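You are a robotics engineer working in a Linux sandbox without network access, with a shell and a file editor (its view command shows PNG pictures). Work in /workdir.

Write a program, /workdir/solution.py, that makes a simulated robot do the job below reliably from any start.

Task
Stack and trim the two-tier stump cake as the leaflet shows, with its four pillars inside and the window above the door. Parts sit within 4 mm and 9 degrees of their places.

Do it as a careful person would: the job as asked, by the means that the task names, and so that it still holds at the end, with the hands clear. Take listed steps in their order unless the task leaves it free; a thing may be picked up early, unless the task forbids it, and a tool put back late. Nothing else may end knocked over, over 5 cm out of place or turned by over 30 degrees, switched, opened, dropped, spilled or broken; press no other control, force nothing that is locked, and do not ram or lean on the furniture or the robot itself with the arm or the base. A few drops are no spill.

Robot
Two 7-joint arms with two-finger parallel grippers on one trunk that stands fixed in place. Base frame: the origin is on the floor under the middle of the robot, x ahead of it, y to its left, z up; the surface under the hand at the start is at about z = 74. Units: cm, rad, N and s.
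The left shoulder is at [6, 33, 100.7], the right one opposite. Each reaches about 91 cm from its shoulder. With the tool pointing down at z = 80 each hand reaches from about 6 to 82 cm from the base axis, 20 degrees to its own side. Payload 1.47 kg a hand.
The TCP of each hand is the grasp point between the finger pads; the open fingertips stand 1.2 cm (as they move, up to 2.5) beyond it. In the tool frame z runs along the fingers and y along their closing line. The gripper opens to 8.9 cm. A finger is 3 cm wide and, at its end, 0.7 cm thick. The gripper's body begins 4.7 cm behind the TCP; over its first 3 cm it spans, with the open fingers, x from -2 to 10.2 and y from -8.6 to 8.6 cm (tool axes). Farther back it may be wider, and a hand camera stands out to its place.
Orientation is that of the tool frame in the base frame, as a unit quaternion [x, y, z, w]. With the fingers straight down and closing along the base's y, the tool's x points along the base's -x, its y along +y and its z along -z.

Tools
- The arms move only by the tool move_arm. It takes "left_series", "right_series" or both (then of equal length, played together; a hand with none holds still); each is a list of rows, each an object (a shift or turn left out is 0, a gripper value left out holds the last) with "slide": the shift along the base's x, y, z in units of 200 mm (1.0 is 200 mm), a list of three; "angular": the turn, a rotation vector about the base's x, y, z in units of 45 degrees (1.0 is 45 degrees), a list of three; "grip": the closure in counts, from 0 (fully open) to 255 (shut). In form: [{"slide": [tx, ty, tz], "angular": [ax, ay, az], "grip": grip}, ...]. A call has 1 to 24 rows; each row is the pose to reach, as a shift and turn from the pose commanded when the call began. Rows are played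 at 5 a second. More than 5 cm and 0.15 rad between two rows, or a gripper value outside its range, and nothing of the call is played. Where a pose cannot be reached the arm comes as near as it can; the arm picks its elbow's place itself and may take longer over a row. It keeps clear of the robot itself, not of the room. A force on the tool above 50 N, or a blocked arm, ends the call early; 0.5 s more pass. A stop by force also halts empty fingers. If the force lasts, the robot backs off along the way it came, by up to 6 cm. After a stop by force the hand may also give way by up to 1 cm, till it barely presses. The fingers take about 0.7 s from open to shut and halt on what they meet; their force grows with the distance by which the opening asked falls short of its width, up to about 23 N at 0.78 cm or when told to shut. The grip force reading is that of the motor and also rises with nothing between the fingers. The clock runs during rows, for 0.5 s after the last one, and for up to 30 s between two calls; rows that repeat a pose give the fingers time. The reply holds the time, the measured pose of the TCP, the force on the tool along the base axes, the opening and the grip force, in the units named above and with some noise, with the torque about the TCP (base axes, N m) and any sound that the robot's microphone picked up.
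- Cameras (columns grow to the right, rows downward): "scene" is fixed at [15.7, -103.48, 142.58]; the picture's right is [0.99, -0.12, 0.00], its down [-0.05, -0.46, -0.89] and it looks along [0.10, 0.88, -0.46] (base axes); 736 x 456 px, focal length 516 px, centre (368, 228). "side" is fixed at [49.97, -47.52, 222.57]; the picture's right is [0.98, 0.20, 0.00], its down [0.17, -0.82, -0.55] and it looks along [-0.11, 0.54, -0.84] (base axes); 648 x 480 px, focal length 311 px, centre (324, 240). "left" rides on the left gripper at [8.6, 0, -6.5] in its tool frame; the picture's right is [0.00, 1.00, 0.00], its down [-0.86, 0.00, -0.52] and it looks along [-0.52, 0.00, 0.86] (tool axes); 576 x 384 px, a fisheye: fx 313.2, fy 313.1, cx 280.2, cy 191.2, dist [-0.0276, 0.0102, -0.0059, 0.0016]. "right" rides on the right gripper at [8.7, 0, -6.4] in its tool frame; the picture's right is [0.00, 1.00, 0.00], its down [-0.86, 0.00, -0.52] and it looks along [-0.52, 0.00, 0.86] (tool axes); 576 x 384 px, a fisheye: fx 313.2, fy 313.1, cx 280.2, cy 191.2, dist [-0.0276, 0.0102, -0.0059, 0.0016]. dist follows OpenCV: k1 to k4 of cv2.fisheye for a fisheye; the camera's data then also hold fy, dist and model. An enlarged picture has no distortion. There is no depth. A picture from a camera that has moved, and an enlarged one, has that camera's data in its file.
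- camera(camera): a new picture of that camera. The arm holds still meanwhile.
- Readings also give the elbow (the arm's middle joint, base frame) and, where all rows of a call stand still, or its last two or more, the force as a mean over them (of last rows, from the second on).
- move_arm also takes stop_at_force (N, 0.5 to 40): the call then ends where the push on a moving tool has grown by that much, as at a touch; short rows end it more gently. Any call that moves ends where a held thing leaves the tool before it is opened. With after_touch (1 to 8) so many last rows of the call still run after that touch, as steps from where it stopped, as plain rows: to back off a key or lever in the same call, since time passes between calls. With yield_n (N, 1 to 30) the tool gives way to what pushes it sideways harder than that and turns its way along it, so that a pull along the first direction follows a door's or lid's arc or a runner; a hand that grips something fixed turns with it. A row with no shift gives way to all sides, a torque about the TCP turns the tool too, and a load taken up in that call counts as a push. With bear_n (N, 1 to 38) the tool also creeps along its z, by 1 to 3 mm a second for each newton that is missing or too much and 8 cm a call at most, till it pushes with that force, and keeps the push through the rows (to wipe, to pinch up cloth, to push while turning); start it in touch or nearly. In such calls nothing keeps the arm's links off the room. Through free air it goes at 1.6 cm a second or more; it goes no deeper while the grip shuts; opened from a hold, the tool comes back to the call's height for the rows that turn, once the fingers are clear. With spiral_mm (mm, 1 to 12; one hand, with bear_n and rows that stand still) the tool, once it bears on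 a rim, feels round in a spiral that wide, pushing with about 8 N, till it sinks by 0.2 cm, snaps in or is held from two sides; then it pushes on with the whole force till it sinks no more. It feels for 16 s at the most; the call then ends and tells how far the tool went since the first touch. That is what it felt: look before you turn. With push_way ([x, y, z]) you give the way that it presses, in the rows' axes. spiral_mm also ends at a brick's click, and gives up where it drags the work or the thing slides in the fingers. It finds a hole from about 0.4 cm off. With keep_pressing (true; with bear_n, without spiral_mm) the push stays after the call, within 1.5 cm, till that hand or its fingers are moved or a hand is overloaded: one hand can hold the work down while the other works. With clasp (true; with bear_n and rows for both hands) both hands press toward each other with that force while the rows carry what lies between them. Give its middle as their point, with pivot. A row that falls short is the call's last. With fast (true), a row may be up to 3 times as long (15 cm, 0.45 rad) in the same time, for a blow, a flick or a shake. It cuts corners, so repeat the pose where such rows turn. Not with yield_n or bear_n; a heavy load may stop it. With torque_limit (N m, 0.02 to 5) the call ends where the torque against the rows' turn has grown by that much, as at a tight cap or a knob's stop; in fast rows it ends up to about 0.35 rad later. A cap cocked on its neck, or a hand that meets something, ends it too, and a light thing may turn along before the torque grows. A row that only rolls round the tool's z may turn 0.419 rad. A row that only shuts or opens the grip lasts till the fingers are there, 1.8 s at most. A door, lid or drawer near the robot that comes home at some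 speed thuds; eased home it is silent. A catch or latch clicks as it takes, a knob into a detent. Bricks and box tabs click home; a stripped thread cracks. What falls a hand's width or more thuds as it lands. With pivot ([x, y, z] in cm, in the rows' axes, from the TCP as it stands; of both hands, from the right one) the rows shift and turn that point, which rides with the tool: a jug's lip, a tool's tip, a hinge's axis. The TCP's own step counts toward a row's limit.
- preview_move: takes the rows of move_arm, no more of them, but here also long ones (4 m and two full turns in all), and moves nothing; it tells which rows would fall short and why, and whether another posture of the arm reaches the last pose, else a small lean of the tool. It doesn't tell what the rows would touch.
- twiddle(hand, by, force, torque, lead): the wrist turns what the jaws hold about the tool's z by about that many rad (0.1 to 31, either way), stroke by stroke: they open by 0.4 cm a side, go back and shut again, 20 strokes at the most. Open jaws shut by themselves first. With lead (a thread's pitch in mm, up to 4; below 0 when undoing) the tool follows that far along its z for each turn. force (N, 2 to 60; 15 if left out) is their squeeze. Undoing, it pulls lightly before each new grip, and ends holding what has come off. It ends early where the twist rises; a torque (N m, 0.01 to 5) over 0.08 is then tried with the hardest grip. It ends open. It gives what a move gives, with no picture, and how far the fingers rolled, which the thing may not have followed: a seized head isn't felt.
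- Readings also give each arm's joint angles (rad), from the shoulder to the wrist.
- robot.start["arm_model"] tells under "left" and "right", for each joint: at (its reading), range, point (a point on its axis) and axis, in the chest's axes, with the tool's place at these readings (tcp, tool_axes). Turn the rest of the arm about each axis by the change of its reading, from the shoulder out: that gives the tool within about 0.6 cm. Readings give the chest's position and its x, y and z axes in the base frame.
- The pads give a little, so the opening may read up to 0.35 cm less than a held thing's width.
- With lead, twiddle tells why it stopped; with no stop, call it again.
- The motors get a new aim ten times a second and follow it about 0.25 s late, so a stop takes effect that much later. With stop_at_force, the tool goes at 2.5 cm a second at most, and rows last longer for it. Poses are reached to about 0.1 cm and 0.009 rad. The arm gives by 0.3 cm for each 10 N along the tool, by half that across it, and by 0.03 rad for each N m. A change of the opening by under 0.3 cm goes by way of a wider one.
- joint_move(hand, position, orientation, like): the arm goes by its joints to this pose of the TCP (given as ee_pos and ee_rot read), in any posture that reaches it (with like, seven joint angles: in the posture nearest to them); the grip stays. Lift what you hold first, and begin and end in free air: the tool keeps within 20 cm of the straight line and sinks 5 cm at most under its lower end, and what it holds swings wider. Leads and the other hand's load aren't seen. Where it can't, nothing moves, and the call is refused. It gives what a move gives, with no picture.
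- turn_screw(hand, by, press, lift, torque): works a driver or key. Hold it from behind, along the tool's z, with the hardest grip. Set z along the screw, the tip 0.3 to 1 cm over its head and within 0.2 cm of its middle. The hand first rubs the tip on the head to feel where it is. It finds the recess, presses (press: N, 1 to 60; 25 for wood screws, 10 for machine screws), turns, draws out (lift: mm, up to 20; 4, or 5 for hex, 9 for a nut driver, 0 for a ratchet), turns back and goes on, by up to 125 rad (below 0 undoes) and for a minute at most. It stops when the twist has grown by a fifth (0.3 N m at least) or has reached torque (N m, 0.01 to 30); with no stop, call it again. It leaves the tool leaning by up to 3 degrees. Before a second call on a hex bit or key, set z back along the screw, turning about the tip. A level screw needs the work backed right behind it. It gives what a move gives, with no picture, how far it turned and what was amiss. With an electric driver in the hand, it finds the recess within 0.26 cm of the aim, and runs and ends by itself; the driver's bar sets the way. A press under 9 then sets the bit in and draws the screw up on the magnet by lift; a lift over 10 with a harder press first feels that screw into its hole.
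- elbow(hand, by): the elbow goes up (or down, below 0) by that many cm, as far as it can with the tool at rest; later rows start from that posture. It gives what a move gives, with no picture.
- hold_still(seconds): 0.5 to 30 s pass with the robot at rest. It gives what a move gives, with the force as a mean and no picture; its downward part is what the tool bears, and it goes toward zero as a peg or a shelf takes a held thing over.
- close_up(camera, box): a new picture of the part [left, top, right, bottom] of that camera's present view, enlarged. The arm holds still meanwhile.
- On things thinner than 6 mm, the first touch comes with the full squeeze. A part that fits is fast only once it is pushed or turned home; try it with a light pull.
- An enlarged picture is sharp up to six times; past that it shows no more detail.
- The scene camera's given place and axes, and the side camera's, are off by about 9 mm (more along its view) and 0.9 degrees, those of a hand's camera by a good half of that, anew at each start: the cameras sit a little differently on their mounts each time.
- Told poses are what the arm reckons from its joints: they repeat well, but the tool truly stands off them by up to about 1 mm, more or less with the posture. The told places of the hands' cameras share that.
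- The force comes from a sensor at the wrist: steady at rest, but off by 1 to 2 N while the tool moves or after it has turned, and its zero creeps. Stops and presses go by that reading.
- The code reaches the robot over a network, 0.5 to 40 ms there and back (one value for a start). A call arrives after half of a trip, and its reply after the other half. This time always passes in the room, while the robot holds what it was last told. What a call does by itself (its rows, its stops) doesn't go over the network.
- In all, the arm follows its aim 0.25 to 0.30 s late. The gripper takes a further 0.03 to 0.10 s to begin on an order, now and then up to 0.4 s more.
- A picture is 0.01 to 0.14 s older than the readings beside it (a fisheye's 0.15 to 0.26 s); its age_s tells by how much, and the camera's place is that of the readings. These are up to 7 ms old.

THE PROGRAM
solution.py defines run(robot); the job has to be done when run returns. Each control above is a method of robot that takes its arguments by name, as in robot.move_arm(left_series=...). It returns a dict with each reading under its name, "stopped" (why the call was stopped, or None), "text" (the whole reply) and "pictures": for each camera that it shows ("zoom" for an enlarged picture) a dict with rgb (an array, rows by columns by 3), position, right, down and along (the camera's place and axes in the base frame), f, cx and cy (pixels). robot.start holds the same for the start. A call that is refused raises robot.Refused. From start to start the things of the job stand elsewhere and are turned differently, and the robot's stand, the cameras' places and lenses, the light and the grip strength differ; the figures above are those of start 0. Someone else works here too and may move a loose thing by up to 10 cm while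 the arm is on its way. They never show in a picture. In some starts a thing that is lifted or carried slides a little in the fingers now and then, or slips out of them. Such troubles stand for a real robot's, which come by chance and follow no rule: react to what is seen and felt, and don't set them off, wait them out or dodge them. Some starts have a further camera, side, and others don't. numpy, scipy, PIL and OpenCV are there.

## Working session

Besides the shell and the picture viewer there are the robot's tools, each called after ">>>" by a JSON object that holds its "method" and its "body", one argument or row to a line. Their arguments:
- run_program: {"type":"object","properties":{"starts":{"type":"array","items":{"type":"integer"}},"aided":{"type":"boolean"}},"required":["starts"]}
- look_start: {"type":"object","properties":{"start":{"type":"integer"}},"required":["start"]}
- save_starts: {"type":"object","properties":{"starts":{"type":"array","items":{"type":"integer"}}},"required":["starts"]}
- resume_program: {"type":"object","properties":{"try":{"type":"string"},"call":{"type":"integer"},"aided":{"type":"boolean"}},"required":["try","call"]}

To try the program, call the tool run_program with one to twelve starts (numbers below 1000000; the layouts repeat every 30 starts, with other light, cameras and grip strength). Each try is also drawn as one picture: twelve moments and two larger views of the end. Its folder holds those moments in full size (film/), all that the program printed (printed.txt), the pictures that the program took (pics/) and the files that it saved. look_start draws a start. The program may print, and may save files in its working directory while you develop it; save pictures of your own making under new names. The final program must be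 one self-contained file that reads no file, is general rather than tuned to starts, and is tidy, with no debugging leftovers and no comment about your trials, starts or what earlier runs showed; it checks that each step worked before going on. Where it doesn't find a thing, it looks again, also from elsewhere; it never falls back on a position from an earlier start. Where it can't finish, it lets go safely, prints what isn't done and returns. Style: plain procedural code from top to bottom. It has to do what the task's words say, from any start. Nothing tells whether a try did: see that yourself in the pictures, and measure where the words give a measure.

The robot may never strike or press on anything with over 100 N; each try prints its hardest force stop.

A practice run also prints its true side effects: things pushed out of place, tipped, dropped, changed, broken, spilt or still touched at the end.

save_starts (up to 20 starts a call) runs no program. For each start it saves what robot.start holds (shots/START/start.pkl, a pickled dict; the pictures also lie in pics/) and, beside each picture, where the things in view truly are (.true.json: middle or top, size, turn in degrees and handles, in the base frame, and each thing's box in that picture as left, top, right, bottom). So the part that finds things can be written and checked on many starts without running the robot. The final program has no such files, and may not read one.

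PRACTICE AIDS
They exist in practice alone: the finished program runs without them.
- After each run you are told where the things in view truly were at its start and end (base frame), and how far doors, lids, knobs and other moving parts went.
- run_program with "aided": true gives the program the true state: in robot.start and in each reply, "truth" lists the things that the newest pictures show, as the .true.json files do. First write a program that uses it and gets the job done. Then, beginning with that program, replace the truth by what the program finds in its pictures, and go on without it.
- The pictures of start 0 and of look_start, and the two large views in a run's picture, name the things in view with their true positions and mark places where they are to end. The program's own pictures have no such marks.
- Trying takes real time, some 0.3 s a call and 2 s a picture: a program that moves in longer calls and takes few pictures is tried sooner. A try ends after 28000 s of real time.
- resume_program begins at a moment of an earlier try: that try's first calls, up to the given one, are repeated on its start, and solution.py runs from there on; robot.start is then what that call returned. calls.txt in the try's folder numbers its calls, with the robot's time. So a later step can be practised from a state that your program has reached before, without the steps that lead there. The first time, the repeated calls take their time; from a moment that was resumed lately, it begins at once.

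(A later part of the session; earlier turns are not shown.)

View /workdir/pics/m1.png

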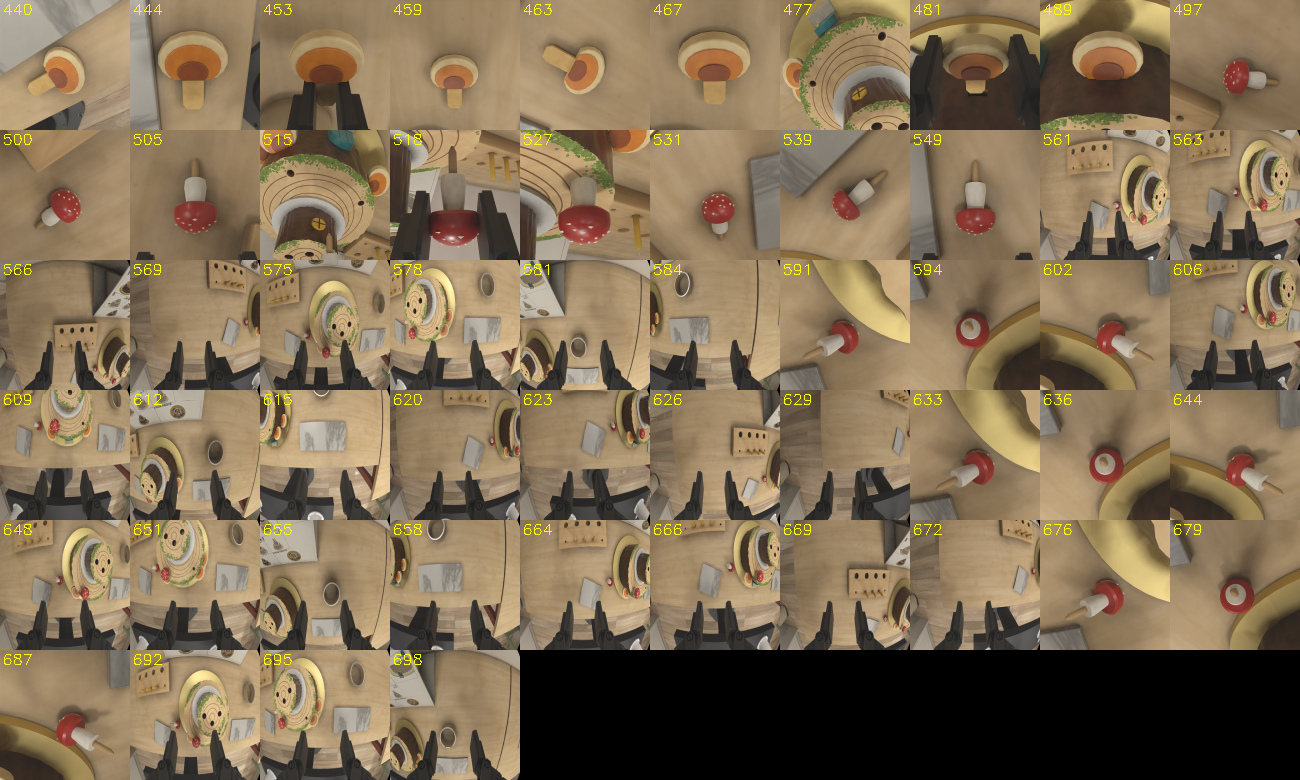

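View /workdir/pics/m3.png

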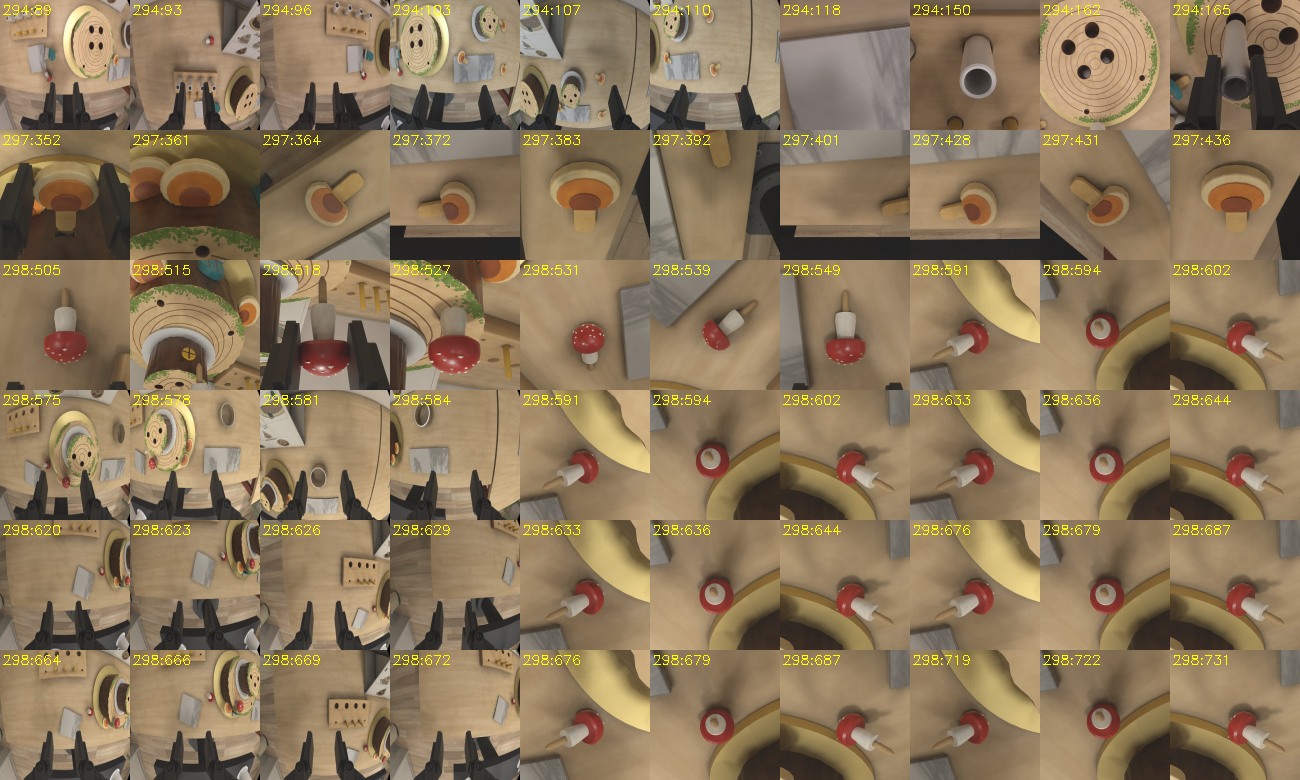

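```bash
cd /workdir && sed -n 150,208p solution.py; sed -n 932,1051p solution.py; sed -n 1220,1284p solution.py; sed -n 1300,1456p solution.py
```

```text
    first = np.unique(np.floor(found / spacing), axis=0, return_index=True)[1]
    return found[np.union1d(first, np.arange(len(piece["corners"])))]


# ---------------------------------------------------------------- shapes of the things

CAKE_HEIGHT = 10.2
PILLAR_HOLES = [(-2.103, 4.208), (2.103, 4.208), (-2.103, 0.0), (2.103, 0.0)]
TOADSTOOL_HOLES = [(-5.205, -5.413), (5.011, -5.611)]
CAKE_HOLES = [(x, y, 0) for x, y in PILLAR_HOLES + TOADSTOOL_HOLES]
CANDLE_HOLES = [(0.0, -1.4), (-2.4, 0.4), (2.4, 0.4)]
DOOR_SLOT = shift(0, -9.3, -6.2)
FUNGUS_SLOTS = [turn(z=angle) @ shift(0, -radius, height)
                for angle, radius, height in ((68.0, 9.35, -6.06), (45.5, 9.3, -3.33), (-45.5, 9.22, -3.87))]
TIER_SEAT = shift(0, 2.104, 0.15)
TIER_HEIGHT = 6.3
RACK_PLACES = {"pillar": [(x, 2.8) for x in (-7.8, -2.6, 2.6, 7.8)], "candle": [(x, -2.8) for x in (-3.0, 1.0, 5.0)]}
RACK_FLOOR, RACK_TOP = 0.5, 2.8

TAB = [solid("plain", box((-0.78, 0.78), (0, 2.32), zs), box((-0.48, 0.48), (2.78,), zs), sharp=sharp)
       for zs, sharp in (((0.21, 0.23), True), ((-0.21, 0.21), False), ((-0.23, -0.21), True))]
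SHAPES = {
    "cake": [solid("plain", lathe([(9.35, -9), (9.35, 0)], sides=40), sharp=False),
             solid("plain", lathe([(13, -CAKE_HEIGHT), (13, -9)], sides=48), sharp=False)]
    + [hole(x, y, 0, 1.09) for x, y in PILLAR_HOLES] + [hole(x, y, 0, 0.46) for x, y in TOADSTOOL_HOLES],
    "tier": [solid("white", lathe([(6, 0.28), (6, 0.3)], sides=64)),
             solid("plain", lathe([(6, 0), (6, 0.28)], sides=32), sharp=False),
             solid("plain", lathe([(4.47, 0.3), (4.47, TIER_HEIGHT)], sides=32), sharp=False)]
    + [hole(x, y, TIER_HEIGHT, 0.625) for x, y in CANDLE_HOLES],
    "pillar": [solid("white", lathe([(0.8, 0), (0.9, 0.1), (0.9, 9.05), (0.8, 9.15)])),
               hole(0, 0, 9.15, 0.68), hole(0, 0, -0.005, 0.68)],
    "candle": [solid("yellow", lathe([(0.33, 0), (0.45, 0.3), (0.45, 7.0), (0.25, 7.5)], sides=16)),
               solid("plain", lathe([(0.07, 7.5), (0.07, 8.25)], sides=6))],
    "door": [solid("teal", arch(((0, 0.06), (-0.06, 0), (-0.94, 0), (-1, 0.06)))),
             solid("plain", box((-1.95, 1.95), (-2.72, -1.06), (-2.7, -2.07)))] + TAB,
    "fungus": [solid("orange", shelf(1.9, 1.43, -1.01, ((0.61, 0), (0.74, 0)))),
               solid("rust", shelf(1.06, 0.8, -0.56, ((0.74, 0), (0.88, 0)))),
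               solid("plain", shelf(2.38, 1.79, -1.27, ((-0.55, 0.05), (-0.5, 0), (0.48, 0), (0.61, 0.13))))] + TAB,
    "toadstool": [solid("red", lathe([(1.38, 2.19), (1.61, 2.44), (1.58, 2.89), (1.39, 3.39), (0.89, 3.79), (0.1, 3.93)])),
                  solid("white", lathe([(0.81, 0), (0.86, 0.5), (0.62, 2.19)], sides=16)),
                  solid("plain", lathe([(0.06, -2.13), (0.28, -1.71), (0.28, 0)], sides=12))],
    "rack": [solid("plain", box((-11.5, 11.5), (-5, 5), (0, RACK_TOP)))],
    "ring": [solid("plain", lathe([(4.3, 0), (4.3, 4)]), sharp=False)],
    "room": [solid("table", box((-60, 20), (-150, 150), (-5, 0))),
             solid("wall", box((19.5, 25), (-150, 150), (0, 100))),
             solid("wall", box((0, 20), (-21.5, 21.5), (0,)), box((18.3, 20), (-21.5, 21.5), (27,)))],
}
SHAPES["upturned"] = [solid("wafer", TAB[2]["corners"] - (0, 0, 0.01))] + SHAPES["fungus"][:-1]

FULL_OPEN = 8.88
FINGER = [solid("hand", box((-1.55, 1.55), (0, 0.85), (0,)), box((-1.55, 1.55), (0, 1.55), (-1.6, -4.1))),
          solid("hand", box((-1.45, 1.45), (0, 1.9), (-4.1,)), box((-1.45, 1.45), (0, 4.4), (-8.3, -9.5)))]
PALM = [solid("hand", box((-2.3, 2.3), (-5, 5), (-4.7,)), box((-3.8, 3.8), (-5.2, 5.2), (-9, -16))),
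        solid("hand", box((7.2, 11), (-1.6, 1.6), (-10, -6.3)), box((3, 8), (-1.6, 1.6), (-13,))),
        solid("hand", box((-5.8, -3), (-1.7, 1.7), (-12.2, -7.8)))]
FINGER_SKIN = np.vstack([skin(FINGER[0], 0.6), skin(FINGER[1], 1.3)])
PALM_SKIN = np.vstack([skin(piece, 1.6) for piece in PALM])
LENS = np.array([[0, -0.8562, -0.5167, 8.65], [1, 0, 0, 0], [0, -0.5167, 0.8562, -6.45], [0, 0, 0, 1]])

def ground_of(grid, bodies):
    """A grid laid over the tops of some solids and into the rack's holes."""
    eye, rack = np.array([50, 0, 1e4]), things_of("rack")[0]
    sights = (grid + (0, 0, state["table"]) - eye).reshape(-1, 3)
    rays = sights / norm(sights, axis=1, keepdims=True)
    tops = (eye[2] + rays[:, 2] * cast(bodies, eye, rays)[1]).clip(state["table"]).reshape(grid.shape[:2])
    for place in apply(rack["pose"], [(x, y, 0) for places in RACK_PLACES.values() for x, y in places]):
        tops[(norm(grid[..., :2] - place[:2], axis=2) < 1.4) & (tops < place[2] + RACK_TOP + 0.1)] = place[2] + RACK_FLOOR
    return np.dstack([grid[..., :2], tops])


def circling(image, radius):
    """A map's values at eight places around each of its cells."""
    return [np.roll(image, (j, i), (0, 1)) for i, j in np.round(lathe([(radius / CELL, 0)], sides=8)[:, :2]).astype(int)]


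def find_standing(kind, pics, grid):
    """The (pose, score) of places where a pillar's bright rim or a candle's shaft shows that it stands on end."""
    bodies, total, views = obstacles(), 0, 0
    ground = ground_of(grid, bodies)
    for pic in pics:
        if kind == "pillar":
            white, seen = from_above(pic, likeness(pic, "white"), ground, 9.15, bodies)
            bright = from_above(pic, np.log(pic["rgb"].mean(2) + 12), ground, 9.15)[0]
            rim, white = (circling(cv2.dilate(image, np.ones((2, 2))), 0.8) for image in (bright, white))
            score = ((np.min(rim, 0) - np.max(circling(bright, 0.25), 0)) / 0.6).clip(0, 1) * np.mean(white, 0)
        else:
            layers = [from_above(pic, likeness(pic, "yellow", True), ground, z, bodies) for z in (2.6, 3.9, 5.2, 6.5)]
            shaft, seen = mean_of(layers), np.all([seen for _, seen in layers], 0)
            score = (shaft - np.mean(circling(shaft, 1.2), 0)).clip(0)
        total, views = total + cv2.dilate(score * seen, np.ones((3, 3))), views + seen
    scores = cv2.blur(total / np.sqrt(np.maximum(views, 2)), (3, 3)) / 1.6
    peaks = (scores == ndimage.maximum_filter(scores, 15)) & (scores > 0.33)
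    return [(shift(*place), score) for place, score in zip(ground[peaks], scores[peaks])
            if clearance(place[None] + (0, 0, 4), bodies) > 0.2]


def find_lying(kind, pics, grid):
    """The (pose, score) of places where a narrow bar of a pillar's or a candle's colour shows that it lies."""
    shape, bodies, found = SHAPES[kind], obstacles(), []
    radius, _, length = shape[0]["corners"].max(0)
    disc = cv2.getStructuringElement(cv2.MORPH_ELLIPSE, (2 * round(radius / CELL) + 7,) * 2)
    along = list(itertools.product(np.linspace(-0.45, 0.45, 9) * length, (-radius / 2, radius / 2)))
    beyond = [(-0.7 * length, 0), (0.7 * length, 0)]
    for height in state["table"] + radius + np.array([0, 1, 2, RACK_TOP, CAKE_HEIGHT]):
        layers = []
        for pic in pics:
            blue, seen = from_above(pic, np.log(pic["rgb"][..., 2] + 12), grid, height, bodies)
            ridge = cv2.morphologyEx(blue, cv2.MORPH_TOPHAT if kind == "pillar" else cv2.MORPH_BLACKHAT, disc)
            layers.append(((ridge / 0.4).clip(0, 1) * from_above(pic, likeness(pic, shape[0]["colour"]), grid, height)[0], seen))
        bars = mean_of(layers, 2)
        for _ in range(2):
            place, score = best_match([(bars, along, 1.5), (bars, beyond, -0.5)], grid, range(0, 180, 6))
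            bars[norm(grid - place[:3, 3], axis=2) < length / 2] = 0
            pose = shift(z=height) @ place @ turn(y=90) @ shift(z=-length / 2)
            pose, support = fit(pics, shape, pose, (1, 1, 1, 15, 15, 1), bodies)
            if score * support ** 0.5 > 0.4 and clearance(apply(pose, [shape[0]["middle"]]), bodies) > 0:
                found.append((level_spin(kind, pose), score * support ** 0.5))
    return found


def afloat(shape, pose, slack):
    """1 for a pose that keeps a shape above the table, within slack, and less for one that sinks it."""
    return math.exp(min(0, corners_of(shape, pose)[:, 2].min() + slack - state["table"]) / 2)


def level_spin(kind, pose):
    """A round part's pose, spun about its own axis so that its y axis is level."""
    if kind in ("door", "fungus", "tier") or not 15 < tilt_of(pose) < 172:
        return pose
    return pose @ turn(z=math.degrees(math.atan2(pose[2, 1], pose[2, 0])))


def recognise(thing, look, pics, middle):
    """The pose of a loose part whose coloured piece is at about middle, and how well it fits."""
    shape, others = SHAPES[look], obstacles(thing, *things_of("room", "board"))
    around, guesses = middle + box(*[(-4.5, 4.5)] * 2, (-1, 1)), []
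    for rest in RESTING[look]:
        poses = [shift(*middle) @ turn(z=yaw) @ rest @ shift(*-shape[0]["middle"]) for yaw in range(0, 360, 15)]
        guesses += [(colour_match(pics, shape, pose, others, around) * afloat(shape, pose, 1.5), pose) for pose in poses]
    fits = []
    for _, guess in sorted(guesses, key=lambda guess: -guess[0]):
        if len(fits) < 5 and all(norm(turn_of(guess @ inv(tried))) > 35 for _, _, tried in fits):
            pose, _ = fit(pics, shape, guess, (1, 1, 1, 25, 25, 25), others, reach=1.0)
            pose, support = fit(pics, shape, pose, (1, 1, 1, 25, 25, 25), others, reach=0.4)
            score = support * colour_match(pics, shape, pose, others, around) ** 0.5 * afloat(shape, pose, 0.8)
            fits.append((score, pose, guess))
    score, pose, _ = max(fits, key=lambda entry: entry[0])
    return level_spin(thing["kind"], pose), score


def inspect(thing):
    """Looks from two or more sides at a loose part and measures it. False if it isn't there."""
    look = "upturned" if thing["kind"] == "fungus" and tilt_of(thing["pose"]) > 110 else thing["kind"]
    point = apply(thing["pose"], SHAPES[look][0]["middle"])
    looks, pics, normal, push = [], [], 0.02 * np.eye(3), 0.02 * point
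    while len(pics) < 3 and len(looks) - len(pics) < 2:
        pic = view(HANDS, point + lathe([(5.0, 0)], sides=8), looks, skip=[thing],
                   facing=thing["pose"][:3, 2] if look == "fungus" else (0, 0, 1))
        if not pic:
            break
        looks.append(pic)
        if look == "upturned" and any(norm(place[:2] - point[:2]) < 4.5 for place, _ in blobs(pic, "fungus")):
            thing["pose"] = shift(*thing["pose"][:3, 3]) @ turn(z=heading_of(thing["pose"]) + 180)
            return inspect(thing)
        near = [place for place, _ in blobs(pic, look) if norm(place[:2] - point[:2]) < 4.5]
        if near:
            pics.append(pic)
            eye = pic["pose"][:3, 3]
            ray = min(near, key=lambda place: norm(place - point)) - eye
            across = np.eye(3) - np.outer(ray, ray) / (ray @ ray)
            normal, push = normal + across, push + across @ eye
            point = np.linalg.solve(normal, push)
        if near and len(pics) > 1:
            pose, score = recognise(thing, look, pics, point)
            if score > (0.65 if len(pics) == 2 else 0.45):
                thing["pose"] = pose
                return True
    return False

def grips_of(kind):
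    """The ways to hold a part, as tool poses in its frame. Grips of a family differ only by a spin."""
    grips = []

    def add(tips, width, cost, spins=(0,), slack=1.2, lead=0.0, carry_only=False):
        family, pressed = len(grips), width if kind in RACK_PLACES else SOFT * width
        squeeze = SQUEEZE[kind] if kind in RACK_PLACES else min(SQUEEZE[kind], 0.08 + 0.23 * width)
        grips.extend(dict(tool=turn(z=spin) @ tips @ shift(z=-fingertip(pressed)), width=width, pressed=pressed,
                          opening=min(FULL_OPEN, width + slack), shut=width - squeeze, cost=cost, lead=lead, family=family,
                          force=FIRM.get(kind, 12) if width > 3 else 12, carry_only=carry_only) for spin in spins)

    around = range(0, 360, 15)
    if kind in ("pillar", "candle"):
        radius, top = (0.9, 9.15) if kind == "pillar" else (0.45, 6.6)
        for pitch in (0, 12, -12):
            add(shift(z=top - 1.6) @ aim(0, pitch), 2 * radius, abs(pitch) / 8, around)
        for pitch in (45, 60):
            bite = (radius - 0.12) / (math.sin(math.radians(pitch)) + math.cos(math.radians(pitch)))
            add(shift(z=top - 1.2) @ aim(0, pitch) @ shift(1.55 - bite, 0, bite), 2 * radius, 5 + pitch / 30, around, 1.0)
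        for share, pitch in itertools.product((0.5, 0.15, 0.85), (90, -90)):
            add(shift(z=share * top) @ aim(0, pitch) @ shift(z=radius - 0.12), 2 * radius, 1 + 3 * abs(share - 0.5),
                (0, 180), 0.8, carry_only=True)
    elif kind == "tier":
        flats = (60, 90, 120, 210, 240, 270, 300, 330)  # Across two of its twelve sides, and off the window.
        for heading, pitch in itertools.product(flats, (0, 9, -9, 17, -17)):
            add(shift(z=3.8) @ aim(heading, pitch) @ shift(0.7, 0, 1), 8.69, abs(pitch) / 6,
                lead=3.2 + max(pitch / 55, -pitch / 20))
    elif kind == "toadstool":
        for pitch, slack in itertools.product((38, 50, 28, 62, 73), (1.2, 0.7)):
            add(shift(z=2.67) @ aim(0, pitch) @ shift(0.4, 0, 0.75), 3.2, abs(pitch - 42) / 15 + 1.2 - slack, around, slack)
        for pitch, side in itertools.product((55, 73, 90, 105, 120, 135), (1, -1)):
            if pitch <= 90:
                add(shift(z=0.4) @ aim(0, side * pitch) @ shift(z=0.3), 1.7, 1.5, around, 0.8, carry_only=True)
            add(shift(z=2.67) @ aim(0, side * pitch) @ shift(-0.7 * side * (pitch > 100), 0, 0.6), 3.2, 1, around,
                carry_only=True)
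    elif kind == "fungus":
        sides = (shift(z=-0.42), turn(y=180) @ shift(z=-0.55))
        for lift, slack in itertools.product((0, 0.2, 0.4), (1.2, 0.7)):
            extra = 4 * lift + 1.2 - slack
            for pitch, y, cost in ((4, -1.7, 0), (0, -1.7, 0.2), (11, -1.55, 0.8), (-8, -1.9, 0.8)):
                z = -0.42 + lift + 1.55 * math.sin(math.radians(abs(pitch)))
                add(shift(0, y, z) @ aim(90, pitch), 4.76, cost + extra, slack=slack)
            for side, heading, (pitch, ahead) in itertools.product(sides, (90, 270, 60, 120, 240, 300), LEANS):
                tips = turn(z=heading) @ shift(ahead) @ aim(0, pitch) @ shift(-1.55 * np.sign(pitch))
                add(side @ shift(0, -1.27, lift) @ tips, 4.76 if heading % 90 == 0 else 4.5, 0.5 + extra + abs(pitch) / 20,
                    slack=slack, carry_only=True)
        for side, heading in itertools.product(sides, (90, 270)):
            add(side @ shift(0, 1.8, 0.07) @ aim(heading), 1.58, 3, slack=1.0, carry_only=True)
        for on_edge, heading in itertools.product(RESTING["fungus"][1:], (90, 270)):
            add(shift(0, -1.27, 0.16) @ inv(on_edge) @ aim(heading), 1.43, 1.5, carry_only=True)
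        for pitch in (55, 62):
            add(shift(0, -0.9, 0.72) @ turn(y=180) @ aim(270, -pitch) @ shift(1.55), 4.76, 1, carry_only=True)
    else:
        for pitch, slack in itertools.product((15, 10, 22, 30), (1.4, 0.8)):
            corner = shift(0, -0.08, -1.8 + 2.7 * math.tan(math.radians(pitch)))
            add(corner @ aim(90, pitch) @ shift(1.55), 3.58, abs(pitch - 15) / 10 + 1.4 - slack, slack=slack)
        for heading, pitch in itertools.product((90, 270), range(-100, 101, 20)):
            add(shift(0, -0.46, 0.2) @ aim(heading, pitch) @ shift(z=0.9), 3.58, 1, slack=1.4, carry_only=True)
        for heading, pitch in itertools.product((0, 180), (0, 45, -45, 60, -60, 90, -90)):
            add(shift(0, -0.46, 0.69) @ aim(heading, pitch) @ shift(z=-0.3 - abs(pitch) / 150), 1.0, 1.5, carry_only=True)
    for side, pitch in itertools.product((1, -1), (45, 60, 90, 110)) if kind in TABBED else ():
        add(shift(0, 1.25, -0.35) @ aim(90 * side, -pitch * side), 1.58, 3, slack=1.0, carry_only=True)
    return grips


def grip_costs(thing, pose, grips, hands, placing):
    """For each hand, how awkward each grip is with the part at a pose; infinite if it can't be made."""
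    way, depth, _ = WAYS[thing["kind"]]
    way = pose[:3, :3] @ way
    unsure = [other for other in state["things"] if other["kind"] == "board" or other["rough"]]
    below, firm = split_at(obstacles(thing, *unsure), state["table"] if placing else corners_of(thing["shape"], pose)[:, 2].min())
    soft = [body for other in unsure if other is not thing and other["pose"] is not None
            for body in placed(other["shape"], other["pose"])]
    costs, ends = np.full(len(grips), np.inf), []
    for k, grip in enumerate(grips):
        tool = pose @ grip["tool"]
        if placing:
            tool = shift(*-way * stop_short(thing, pose, tool)) @ tool
        stations = [tool @ shift(grip["lead"], 0, -back) for back in (0, HOVER / 2, HOVER)]
        stations += [shift(*-way * (depth + 1.5)) @ pose @ grip["tool"] if placing else shift(z=6) @ tool]
        ends += [tool, stations[2], stations[3]]
        lean = 180 - tilt_of(tool)
        if lean > 75 or (placing and grip["carry_only"]):
            continue
        opened = hand_skin(grip["opening"])
        points = np.vstack([apply(tool, hand_skin(grip["pressed"])), apply(tool, opened)])
        floor_gap = clearance(points, below, enough=0.03)
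        if floor_gap < -0.12:
            continue
        points = np.vstack([points] + [apply(station, opened) for station in stations])
        gap = clearance(points, firm, enough=1.2)
        if gap > 0.1:
            soft_gap = clearance(points, soft, enough=0.5)
            costs[k] = (2 * (1.2 - gap) + 4 * (0.5 - max(soft_gap, 0)) + 6 * (soft_gap < 0) + 15 * (0.03 - floor_gap) + lean / 45
                        + (0 if placing else grip["cost"] + 2 * thing["misses"].count(grip["family"])))
    result, good = {hand: costs + thing["misses"].count(hand) for hand in hands}, np.flatnonzero(costs < np.inf)
    for hand in hands if len(good) else ():
        joints, awkward = postures(hand, [ends[3 * k + n] for k in good for n in range(3)])
        for k, three, cost in zip(good, joints.reshape(-1, 3, 7), awkward.reshape(-1, 3).max(1)):
            smooth = abs(three - three[0]).max() < 0.7
            result[hand][k] += cost if cost < np.inf and smooth and arm_clearance(hand, three, firm + below) > 0.7 else np.inf
    return result


def best_pair(grips, first, second):
    """The cheapest (cost, hand, grip, other grip) of one family that serves at two poses."""
    best = (np.inf, None, None, None)
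    families = np.array([grip["family"] for grip in grips])
    for hand, family in itertools.product(first, np.unique(families)):
        members = np.flatnonzero(families == family)
        i, j = (members[costs[hand][members].argmin()] for costs in (first, second))
        cost = first[hand][i] + second[hand][j] + 0.4 * (hand != state["busy"])
        if cost < best[0]:
            best = (cost, hand, grips[i], grips[j])
    return best


def free_spots(thing, rest):
    """Poses for a part, tilted like rest, on free bits of the table: near it, and in easy reach of either hand."""
    bodies, grid = split_at(obstacles(thing), state["table"])[1], table_grid()[::10, ::10].reshape(-1, 3)
    spots = [(room, spot) for spot in grid + (0, 0, state["table"] + 0.5) if spot[0] > grid[0, 0] + 8 and abs(spot[1]) < 50
             and (room := clearance(spot[None], bodies, enough=9)) > (8 if thing["kind"] == "tier" else 5.5)]
    corners, chosen = corners_of(thing["shape"], rest), []
    rest = shift(*-corners.mean(0)[:2], -0.5 - corners[:, 2].min()) @ rest
    for wish in (thing["pose"][:2, 3], (45, 0), (45, 30), (45, -30)):
        if spots:
            chosen.append(max(spots, key=lambda entry: entry[0] - 0.2 * norm(entry[1][:2] - wish))[1])
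            spots = [entry for entry in spots if norm(entry[1] - chosen[-1]) > 8]
    return [shift(*spot) @ turn(z=yaw) @ rest for spot in chosen for yaw in range(0, 360, 45)]


def rests_of(thing):
    """The tilts in which a loose part may be set down on its way, and whether it then tips over by itself."""
    if thing["base"] or thing["kind"] == "tier":
        return [] if thing["base"] else [(turn(), False)]
    if thing["kind"] == "fungus" and tilt_of(thing["pose"]) > 110:
        return [(turn(x=-74), True), (turn(y=180), False)]
    if thing["kind"] == "fungus" and tilt_of(thing["pose"]) > 60:
        return [(turn(*np.cross(thing["pose"][:3, 2], (0, 0, 40))) @ thing["pose"], True)]
    return [(RESTING[thing["kind"]][0], False), (thing["pose"], False)]


def plan_for(thing, goal):
    """The hand and grip to take a part with, where to take it, and whether that is its place.

    A part that lies awkwardly is first laid down elsewhere, turned so that it can be gripped well.
    """
    grips = grips_of(thing["kind"])
    taking, placing = grip_costs(thing, thing["pose"], grips, HANDS, False), grip_costs(thing, goal, grips, HANDS, True)
    if thing["kind"] == "pillar" and tilt_of(thing["pose"]) > 45:
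        flipped = thing["pose"] @ shift(z=9.15) @ turn(y=180)
        by_other_end = grip_costs(thing, flipped, grips, HANDS, False)
        if best_pair(grips, by_other_end, placing)[0] < best_pair(grips, taking, placing)[0]:
            thing["pose"], taking = flipped, by_other_end
    stops = [(goal, placing, 0)]
    best = best_pair(grips, taking, placing) + (goal, True)
    for rest, tipping in rests_of(thing):
        for spot in free_spots(thing, rest) if best[0] > 12 + 5 * thing["moves"] or not stops[1:] else ():
            if best[0] > 7 + 5 * thing["moves"]:
                resting = grip_costs(thing, spot, grips, HANDS, False)
                onward = 5 if tipping else min(best_pair(grips, resting, costs)[0] + more for _, costs, more in stops)
                stops.append((spot, resting, onward + 3))
                cost, hand, grip, other = best_pair(grips, taking, resting)
                cost += onward - 2 + 5 * thing["moves"]
                if cost < best[0]:
                    best = (cost, hand, grip, other, spot, False)
    cost, hand, grip, other, target, final = best
    if cost == np.inf:
        return None
    return dict(hand=hand, grip=grip, final=final, cost=cost, target=target @ other["tool"] @ inv(grip["tool"]))


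# ---------------------------------------------------------------- taking and placing

def neighbours(thing):
    """What may hide a thing in a picture."""
    loads = [body for other in state["things"] if other["held"] and other is not thing
             for body in placed(other["shape"], tool_of(other["held"][0]) @ other["held"][1])]
    return loads + obstacles(thing, *things_of("room", "board"))


def upright_axes(thing, pose):
    """The base's axes at the middle of a part."""
    return shift(*apply(pose, thing["shape"][0]["middle"]))


def measure_anew(thing):
    """Measures the small tier, a pillar or a candle from two sides. False if it isn't there."""
    pics, pose = [], thing["pose"]
    for _ in range(2):
        pic = view(HANDS, corners_of(thing["shape"], pose), pics, skip=[thing])
        if not pic:
            return False
        pics.append(pic)
    if thing["kind"] == "tier":
        x, y, z = apply(pose, (0, 0, TIER_HEIGHT))
        pose, _ = find_tier("tier", pics, grid_of((x - 5, x + 5), (y - 5, y + 5)), z + np.arange(-1.5, 1.6, 0.75))
    pose, support = fit(pics, thing["shape"], pose, (1, 1, 1, 8, 8, 8), neighbours(thing), reach=1.0)
    twins = [body for other in things_of(thing["kind"]) if other is not thing and not other["rough"] and other["pose"] is not None
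             for body in placed(other["shape"], other["pose"])]
    if support < 0.55 or clearance(apply(pose, [thing["shape"][0]["middle"]]), twins) < 0:
        return False
    thing["pose"] = level_spin(thing["kind"], pose)
    return True


def locate(thing):
    """Makes sure of a part's pose, looking for it anew if need be. False if it can't be found."""
    kind = thing["kind"]
    for again in range(4):
        if again:
            take_stock()
        if thing["base"] and thing["base"]["pose"][2, 3] > 0:
            return True
        while not thing["base"] and thing["pose"] is not None:
            if inspect(thing) if kind in AREAS else measure_anew(thing):
                thing["rough"], thing["lost"] = False, None
                return True
            thing["pose"] = state["places"][kind].pop(0) if state["places"].get(kind) else None
    return False
```

```bash
cd /workdir && sed -n 1457,1525p solution.py; sed -n 1639,1698p solution.py; sed -n 1732,1838p solution.py; cat dev/resume.sh dev/build.sh; cat dev/x_drop2.py | head -60; sed -n 545,575p runs/066_start298/calls.txt; cat dev/replay.py | head -70
```

```text
def holds(hand, grip):
    return state["readings"][hand + "_grip_force"] > 4 and abs(opening_of(hand) - grip["pressed"]) < 0.6


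def let_go(hand, thing, grip):
    """Opens the fingers a little and draws the hand back."""
    tool = tool_of(hand)
    if thing["held"]:
        thing["pose"], thing["held"] = tool @ thing["held"][1], None
    set_opening(hand, grip["opening"])
    if grip["lead"]:
        slide(hand, tool @ shift(grip["lead"]), step=0.7)
    slide(hand, tool @ shift(grip["lead"], 0, -HOVER), step=1.5, settle=2)


def straddle(hand, grip):
    """Slides the fingers sideways over a part that barely fits between them, once a light pinch has centred it."""
    start = tool_of(hand)
    slide(hand, start @ shift(-0.8), step=0.2, settle=1)
    set_opening(hand, grip["width"] - 0.75)
    set_opening(hand, grip["opening"])
    slide(hand, tool_of(hand) @ shift(0.6 - grip["lead"]), step=0.15, guard=5)
    return (inv(start) @ tool_of(hand))[0, 3] < 0.7 - grip["lead"]


def grasp(thing, hand, grip):
    """Measures a part once more from just above and grips it."""
    state["busy"] = hand
    if not travel(hand, thing["pose"] @ grip["tool"] @ shift(grip["lead"], 0, -HOVER)):
        return False
    set_opening(hand, grip["opening"])
    pic = zoom(hand, corners_of(thing["shape"], thing["pose"], 1.0))
    spin = 0.3 if thing["kind"] == "tier" else 2  # One slanted picture tells little of a round part's turn.
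    sigma = (0.4, 0.4, 0.02, 1.5, 1.5, 0.1) if thing["base"] else (0.3, 0.3, 0.03, 0.5, 0.5, spin)
    starts = [(x, y, 0, 0, 0, 0) for x, y in ((0.8, 0), (-0.8, 0), (0, 0.8), (0, -0.8))]
    pose, support = best_fit([pic], thing["shape"], thing["pose"], sigma, neighbours(thing),
                             upright_axes(thing, thing["pose"]), starts)
    if support < 0.55:
        return False
    thing["pose"], before = pose, pose @ grip["tool"] @ shift(grip["lead"])
    free = slide(hand, before @ shift(z=-4.5), step=1.5) and slide(hand, before @ shift(z=-0.8), step=0.4, guard=4)
    if free and not slide(hand, before, step=0.1, guard=3):
        free = (inv(before) @ tool_of(hand))[2, 3] > -0.3
        slide(hand, tool_of(hand) @ shift(z=-0.1))
    if free and grip["lead"]:
        free = straddle(hand, grip)
        pose = pose @ shift(*(inv(pose) @ tool_of(hand) - grip["tool"])[:2, 3]) if free else pose
    if free:
        set_opening(hand, grip["shut"])
        lacking = grip["force"] - state["readings"][hand + "_grip_force"]
        if lacking > 2:
            set_opening(hand, grip["shut"] - min(0.32, lacking / 30))
    if not free or not holds(hand, grip):
        let_go(hand, thing, grip)
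        return False
    thing["held"], thing["from"], thing["base"] = (hand, inv(tool_of(hand)) @ pose), (pose, thing["base"]), None
    return True


def lift(thing):
    """Lifts a part that has been gripped; one whose tab is in the cake is drawn out first."""
    (hand, _), cake = thing["held"], things_of("cake")[0]
    tip = apply(thing["pose"], [(0, 2.7, 0)])
    if thing["kind"] in TABBED and clearance(tip, placed(cake["shape"][:1], cake["pose"])) < 0.1:
        if not slide(hand, shift(*-3.5 * thing["pose"][:3, 1]) @ tool_of(hand), step=0.4, guard=6):
            return False
    return slide(hand, shift(z=3) @ tool_of(hand), step=0.5, guard=10) and slide(hand, shift(z=3) @ tool_of(hand), step=1.5)


def set_down(thing, grip, pose, base=None):
    """Lowers a held part till it rests, at a pose or else on a free spot, and lets go."""
    hand, rack = thing["held"][0], things_of("rack")[0]
    spots = ([pose] if base is None or base is rack else []) + free_spots(thing, pose)
    spot = next((spot for spot in spots
                 if not holds(hand, grip) or travel(hand, shift(z=4) @ spot @ inv(thing["held"][1]))), None)
    if holds(hand, grip):
        line = next(feel_in(thing, grip, pose, RACK_TOP - RACK_FLOOR), None) if spot is pose and base is rack else None
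        thing["base"] = None if line is None else rack
        if line is None and spot is not None and base is not rack and measure_held(thing, grip):
            line = spot @ inv(thing["held"][1])
        if line is None or slide(hand, shift(z=0.6) @ line, step=0.4, guard=3):
            slide(hand, shift(z=-30 if line is None else -2) @ tool_of(hand), step=0.2 if line is None else 0.08, guard=2.5)
    let_go(hand, thing, grip)


def best_push(thing, points, bodies, way):
    """The (cost, length) of the push one way after which a part is gripped best and still rests safely."""
    pushes, margin = [(np.inf, 0)], min(clearance(points, bodies), 0.3) - 0.25
    for length in (3, 6, 10, 15):
        move = shift(*way * length)
        end = apply(move, points.mean(0))
        if (all_clear(between(np.eye(4), move, 1.0), points, bodies, margin) and on_table(end, 7)
                and ground_of(end[None, None] * (1, 1, 0), obstacles(thing))[0, 0, 2] > points[:, 2].min() - 3.5):
            costs = grip_costs(thing, move @ thing["pose"], grips_of(thing["kind"]), HANDS, False)
            awkward = min(15, *(cost.min() for cost in costs.values()))
            pushes.append((awkward + 0.2 * length - 2 * clearance(apply(move, points), bodies), length))
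    return min(pushes)


def push_clear(thing):
    """Pushes a part that leaves the fingers no room toward free space, with the shut fingertips. False if it can't."""
    points, fingers = apply(thing["pose"], np.vstack([skin(piece, 1.0) for piece in thing["shape"]])), hand_skin(0)
    bodies, choices, moves = split_at(obstacles(thing), points[:, 2].min())[1], [], []
    for heading in range(0, 360, 15):
        way = turn(z=heading)[:3, 0]
        cost, length = best_push(thing, points, bodies, way)
        for spin, pitch, aside in itertools.product(range(0, 360, 90), (0, 20, -20), (0, 1, -1)) if length else ():
            tool = shift(*points.mean(0)) @ turn(z=heading) @ shift(y=aside) @ aim(spin, pitch) @ shift(z=-fingertip(0))
            tool = shift(z=points[:, 2].min() + 0.3 - apply(tool, fingers)[:, 2].min()) @ tool
            while clearance(apply(tool, fingers), placed(thing["shape"], thing["pose"]), enough=0.4) < 0.4:
                tool = shift(*way * -0.4) @ tool
            move = way * (length + 0.5)
            if all_clear(between(tool, shift(*move) @ tool) + [shift(z=HOVER / 2) @ tool], fingers, bodies, 0.2):
                choices.append((cost + abs(pitch) / 20 + abs(aside) + spin % 180 / 180, shift(z=HOVER) @ tool))
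                moves.append(move)
    hand = go_to_best(HANDS, choices) if choices else None
    if hand:
        above = tool_of(hand)
        move = moves[np.argmin([cost / 100 + norm(pose - above) for cost, pose in choices])]
        set_opening(hand, 0.1)
        if slide(hand, shift(z=-HOVER) @ above, step=0.3, guard=3) or slide(hand, shift(z=0.2) @ tool_of(hand)):
            start = tool_of(hand)
            slide(hand, shift(*move) @ start, step=0.4, guard=4)
            thing["pose"] = shift(*(tool_of(hand) - start)[:3, 3]) @ thing["pose"]
            slide(hand, shift(*move * -0.4 / norm(move)) @ tool_of(hand))
        slide(hand, shift(z=HOVER) @ tool_of(hand), step=1.5)
    return bool(hand)


def carry(thing, plan, base, seat):
    """Grips a part and takes it where the plan says. True if it is then seen to sit at its seat."""
    hand, grip, spin = plan["hand"], plan["grip"], inv(base["pose"] @ seat) @ plan["target"]
    if not grasp(thing, hand, grip):
        thing["misses"] += [hand, grip["family"]]
        if thing["base"]:
            thing["base"] = thing["base"] if len(thing["misses"]) < 4 else None
            take_stock()
    elif not lift(thing):
        thing["misses"] += [hand, grip["family"]]
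        let_go(hand, thing, grip)
        thing["pose"], thing["base"] = thing["from"]
    elif not plan["final"]:
        thing["moves"] += 1
        set_down(thing, grip, plan["target"])
    elif insert(thing, plan, base):
        thing["pushes"] += 1
        let_go(hand, thing, grip)
        verdict = sits(thing, hand, base["pose"] @ seat @ spin)
        thing["base"] = base if verdict else None
        return verdict == "home"
    elif holds(hand, grip):
        thing["misses"] += [hand, grip["family"]]
        set_down(thing, grip, *thing["from"])
    else:
        thing["lost"], goal = tool_of(hand)[:2, 3], base["pose"] @ seat @ spin
        let_go(hand, thing, grip)
        if norm((thing["pose"] - goal)[:3, 3]) < WAYS[thing["kind"]][1] + 3 and sits(thing, hand, goal) == "home":
            return True
        take_stock()
    return False


def in_the_way(thing):
    """Whether a part has been lost from the fingers, or lies on the cake or its board."""
    cake = things_of("cake")[0]["pose"]
    return thing["lost"] is not None or thing["pose"] is not None and norm((thing["pose"] - cake)[:2, 3]) < 13


def fit_part(kind, base, seat):
    """Puts one part of a kind at its seat on the large or the small tier, trying again as needed."""
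    for _ in range(16):
        thing = min((thing for thing in things_of(kind) if not thing["done"]),
                    key=lambda thing: (thing["base"] is not base, len(thing["misses"]) - 8 * in_the_way(thing),
                                       thing["pose"] is None, -thing["moves"]))
        if not locate(thing):
            return False
        sitting = seated(thing, base["pose"] @ seat, 0.25)
        stuck = not thing["base"] and sum(miss in HANDS for miss in thing["misses"]) > 2
        plan = None if sitting == "home" or stuck else plan_for(thing, base["pose"] @ seat)
        if sitting == "home" or plan and carry(thing, plan, base, seat):
            thing["done"], thing["base"], thing["lost"] = True, base, None
            return True
        if not plan:
            thing["misses"] = [None] * (len(thing["misses"]) + 1)
            if sitting:
                thing["base"] = None  # So it is measured anew.
            elif kind == "tier" or thing["base"] or not push_clear(thing):
                take_stock()
    return False


def prepare(robot):
    """Finds the cake, calibrates both hand cameras on it and surveys the table."""
    start = robot.start
    state.clear()
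    state.update({"robot": robot, "readings": dict(start), "table": 74.0, "things": [], "surveys": 0, "places": {},
                  "busy": None, "arm": {hand: read_arm(start, hand) for hand in HANDS},
                  "bias": {hand: np.zeros(7) for hand in HANDS}, "mount": {hand: np.eye(4) for hand in HANDS}})
    state["first"] = {hand: read_picture(hand, start["pictures"][hand]) for hand in HANDS}
    state["table tint"] = {hand: table_tint(pic) for hand, pic in state["first"].items()}
    cake = add_thing("cake")
    cake["pose"] = find_cake([state["first"]["right"]], 0.55)
    for move in ((-4, -10, 2), (0, 18, 0), (8, -8, 0)):
        if cake["pose"] is None and slide("right", shift(*move) @ tool_of("right"), settle=2):
            cake["pose"] = find_cake([snap("right")], 0.55)
    if cake["pose"] is None:
        return False
    room = add_thing("room", find_leaflet(list(state["first"].values()), cake))
    if not any(calibrate(cake) for _ in range(3)):
        return False
    state["table"] = room["pose"][2, 3] = cake["pose"][2, 3] - CAKE_HEIGHT
    rack = add_thing("rack", shift(z=-100))
    for kind, places in RACK_PLACES.items():
        for x, y in places:
            add_thing(kind, rack["pose"] @ shift(x, y, RACK_FLOOR), base=rack)
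    for kind in ("tier", "ring", "door") + ("fungus",) * 3 + ("toadstool",) * 2:
        add_thing(kind)
    take_stock()
    return True


def run(robot):
    if not prepare(robot):
        print("Nothing is done: the large tier could not be found and measured.")
        return
    cake, tier = things_of("cake")[0], things_of("tier")[0]
    steps = [("pillar", cake, shift(x, y, -9.0)) for x, y in PILLAR_HOLES]
    steps += [("tier", cake, TIER_SEAT), ("door", cake, DOOR_SLOT)]
    steps += [("fungus", cake, slot) for slot in FUNGUS_SLOTS]
    steps += [("toadstool", cake, shift(x, y)) for x, y in TOADSTOOL_HOLES]
    steps += [("candle", tier, shift(x, y, TIER_HEIGHT - WAYS["candle"][1])) for x, y in CANDLE_HOLES]
    while steps and fit_part(*steps[0]):
        steps.pop(0)
    for hand in HANDS:
        park(hand)
    print("Not done: " + ", ".join(kind for kind, _, _ in steps) if steps else "The cake is stacked and trimmed.")
#!/bin/bash
# resume.sh STATEFILE [extra.py]
cd /workdir/dev
cat src/*.py wrap.py > ../solution.py; echo "_L['resume']='$(realpath $1)'" >> ../solution.py; [ -n "$2" ] && cat $2 >> ../solution.py
python3 -m py_compile ../solution.py && wc -l ../solution.py
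#!/bin/bash
cd /workdir/dev
if [ "$1" = final ]; then cat src/*.py > ../solution.py; else cat src/*.py wrap.py $1 > ../solution.py; fi
python3 -m py_compile ../solution.py && wc -l ../solution.py
_DROP={2,4,6,8,10,11,12,13,14}
_play0=play
def play(hand,rows,**o):
    if _sys._getframe(1).f_code.co_name=='glide' and load_of(hand) and _L['step'] in _DROP:
        t=load_of(hand)[0]; k=t['kind']; _DROP.discard(_L['step'])
        if 'rng' not in _L: _L['rng']=np.random.default_rng(int(abs(state['robot'].start['left_ee_pos'][0])*100))
        n=int(_L['rng'].integers(1,min(len(rows),14)+1))
        _play0(hand,rows[:n]); w=opening_of(hand)
        set_opening(hand,w+1.0); set_opening(hand,max(0.2,w-0.6))
        _log('INJECTED drop',k,_ps(tool_of(hand)@t['held'][1])); return False
    return _play0(hand,rows,**o)
_fp1=fit_part
def fit_part(kind,base,seat):
    if not _fp1(kind,base,seat):
        t=max((t for t in things_of(kind) if not t['done']),key=lambda t:(t['pose'] is None,len(t['misses']))); t['done']=True
        if t['pose'] is None: t['pose']=shift(z=-100)
    return True
545 883.4 s joint_move
546 884.6 s joint_move
547 885.8 s joint_move
548 887.9 s move_arm
549 887.9 s close_up
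550 891.5 s joint_move
551 893.6 s joint_move
552 894.8 s move_arm
553 894.8 s camera
554 896.4 s joint_move
555 897.5 s move_arm
556 897.5 s camera
557 899.9 s joint_move
558 901.8 s move_arm
559 901.8 s camera
560 903.6 s joint_move
561 904.7 s move_arm
562 904.7 s camera
563 906.4 s joint_move
564 907.5 s move_arm
565 909.3 s joint_move
566 910.4 s move_arm
567 910.4 s camera
568 911.8 s move_arm
569 911.8 s camera
570 914.3 s joint_move
571 916.2 s move_arm
572 916.2 s camera
573 917.9 s joint_move
574 919.0 s move_arm
575 919.0 s camera
"""replay.py RUN [SRC]: runs a program against the recorded replies of a run"""
import sys,os,pickle,glob,cv2,numpy as np
run=sys.argv[1].rstrip('/'); out=run+'/replay'; os.makedirs(out,exist_ok=True); os.environ['DEVOUT']=out
calls,start=pickle.load(open(run+'/calls.pkl','rb'))
src=''.join(open(f).read() for f in sorted(glob.glob(sys.argv[2]+'/*.py')))+open(os.path.dirname(os.path.abspath(__file__))+'/wrap.py').read() if len(sys.argv)>2 else open(run+'/solution.py').read()
files=dict(zip([k+1 for k,c in enumerate(calls) if c[0] in('camera','close_up') and not isinstance(c[2],tuple)],sorted((f for f in glob.glob(run+'/pics/*.png') if '/000_' not in f),key=lambda f:int(os.path.basename(f).split('_')[0]))))
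class R:
    class Refused(Exception): pass
    def __init__(s): s.start=start; s.k=0
    def __getattr__(s,name):
        def f(**kw):
            c,_,r=calls[s.k]; s.k+=1
            assert c==name,('diverged',s.k,c,name)
            if isinstance(r,tuple): raise R.Refused(r[1])
            r=dict(r); r['pictures']={a:dict(b,rgb=cv2.imread(files[s.k])[...,::-1]) for a,b in r['pictures'].items()}
            return r
        return f
G={}; exec(compile(src,'sol','exec'),G); G['run'](R())
```

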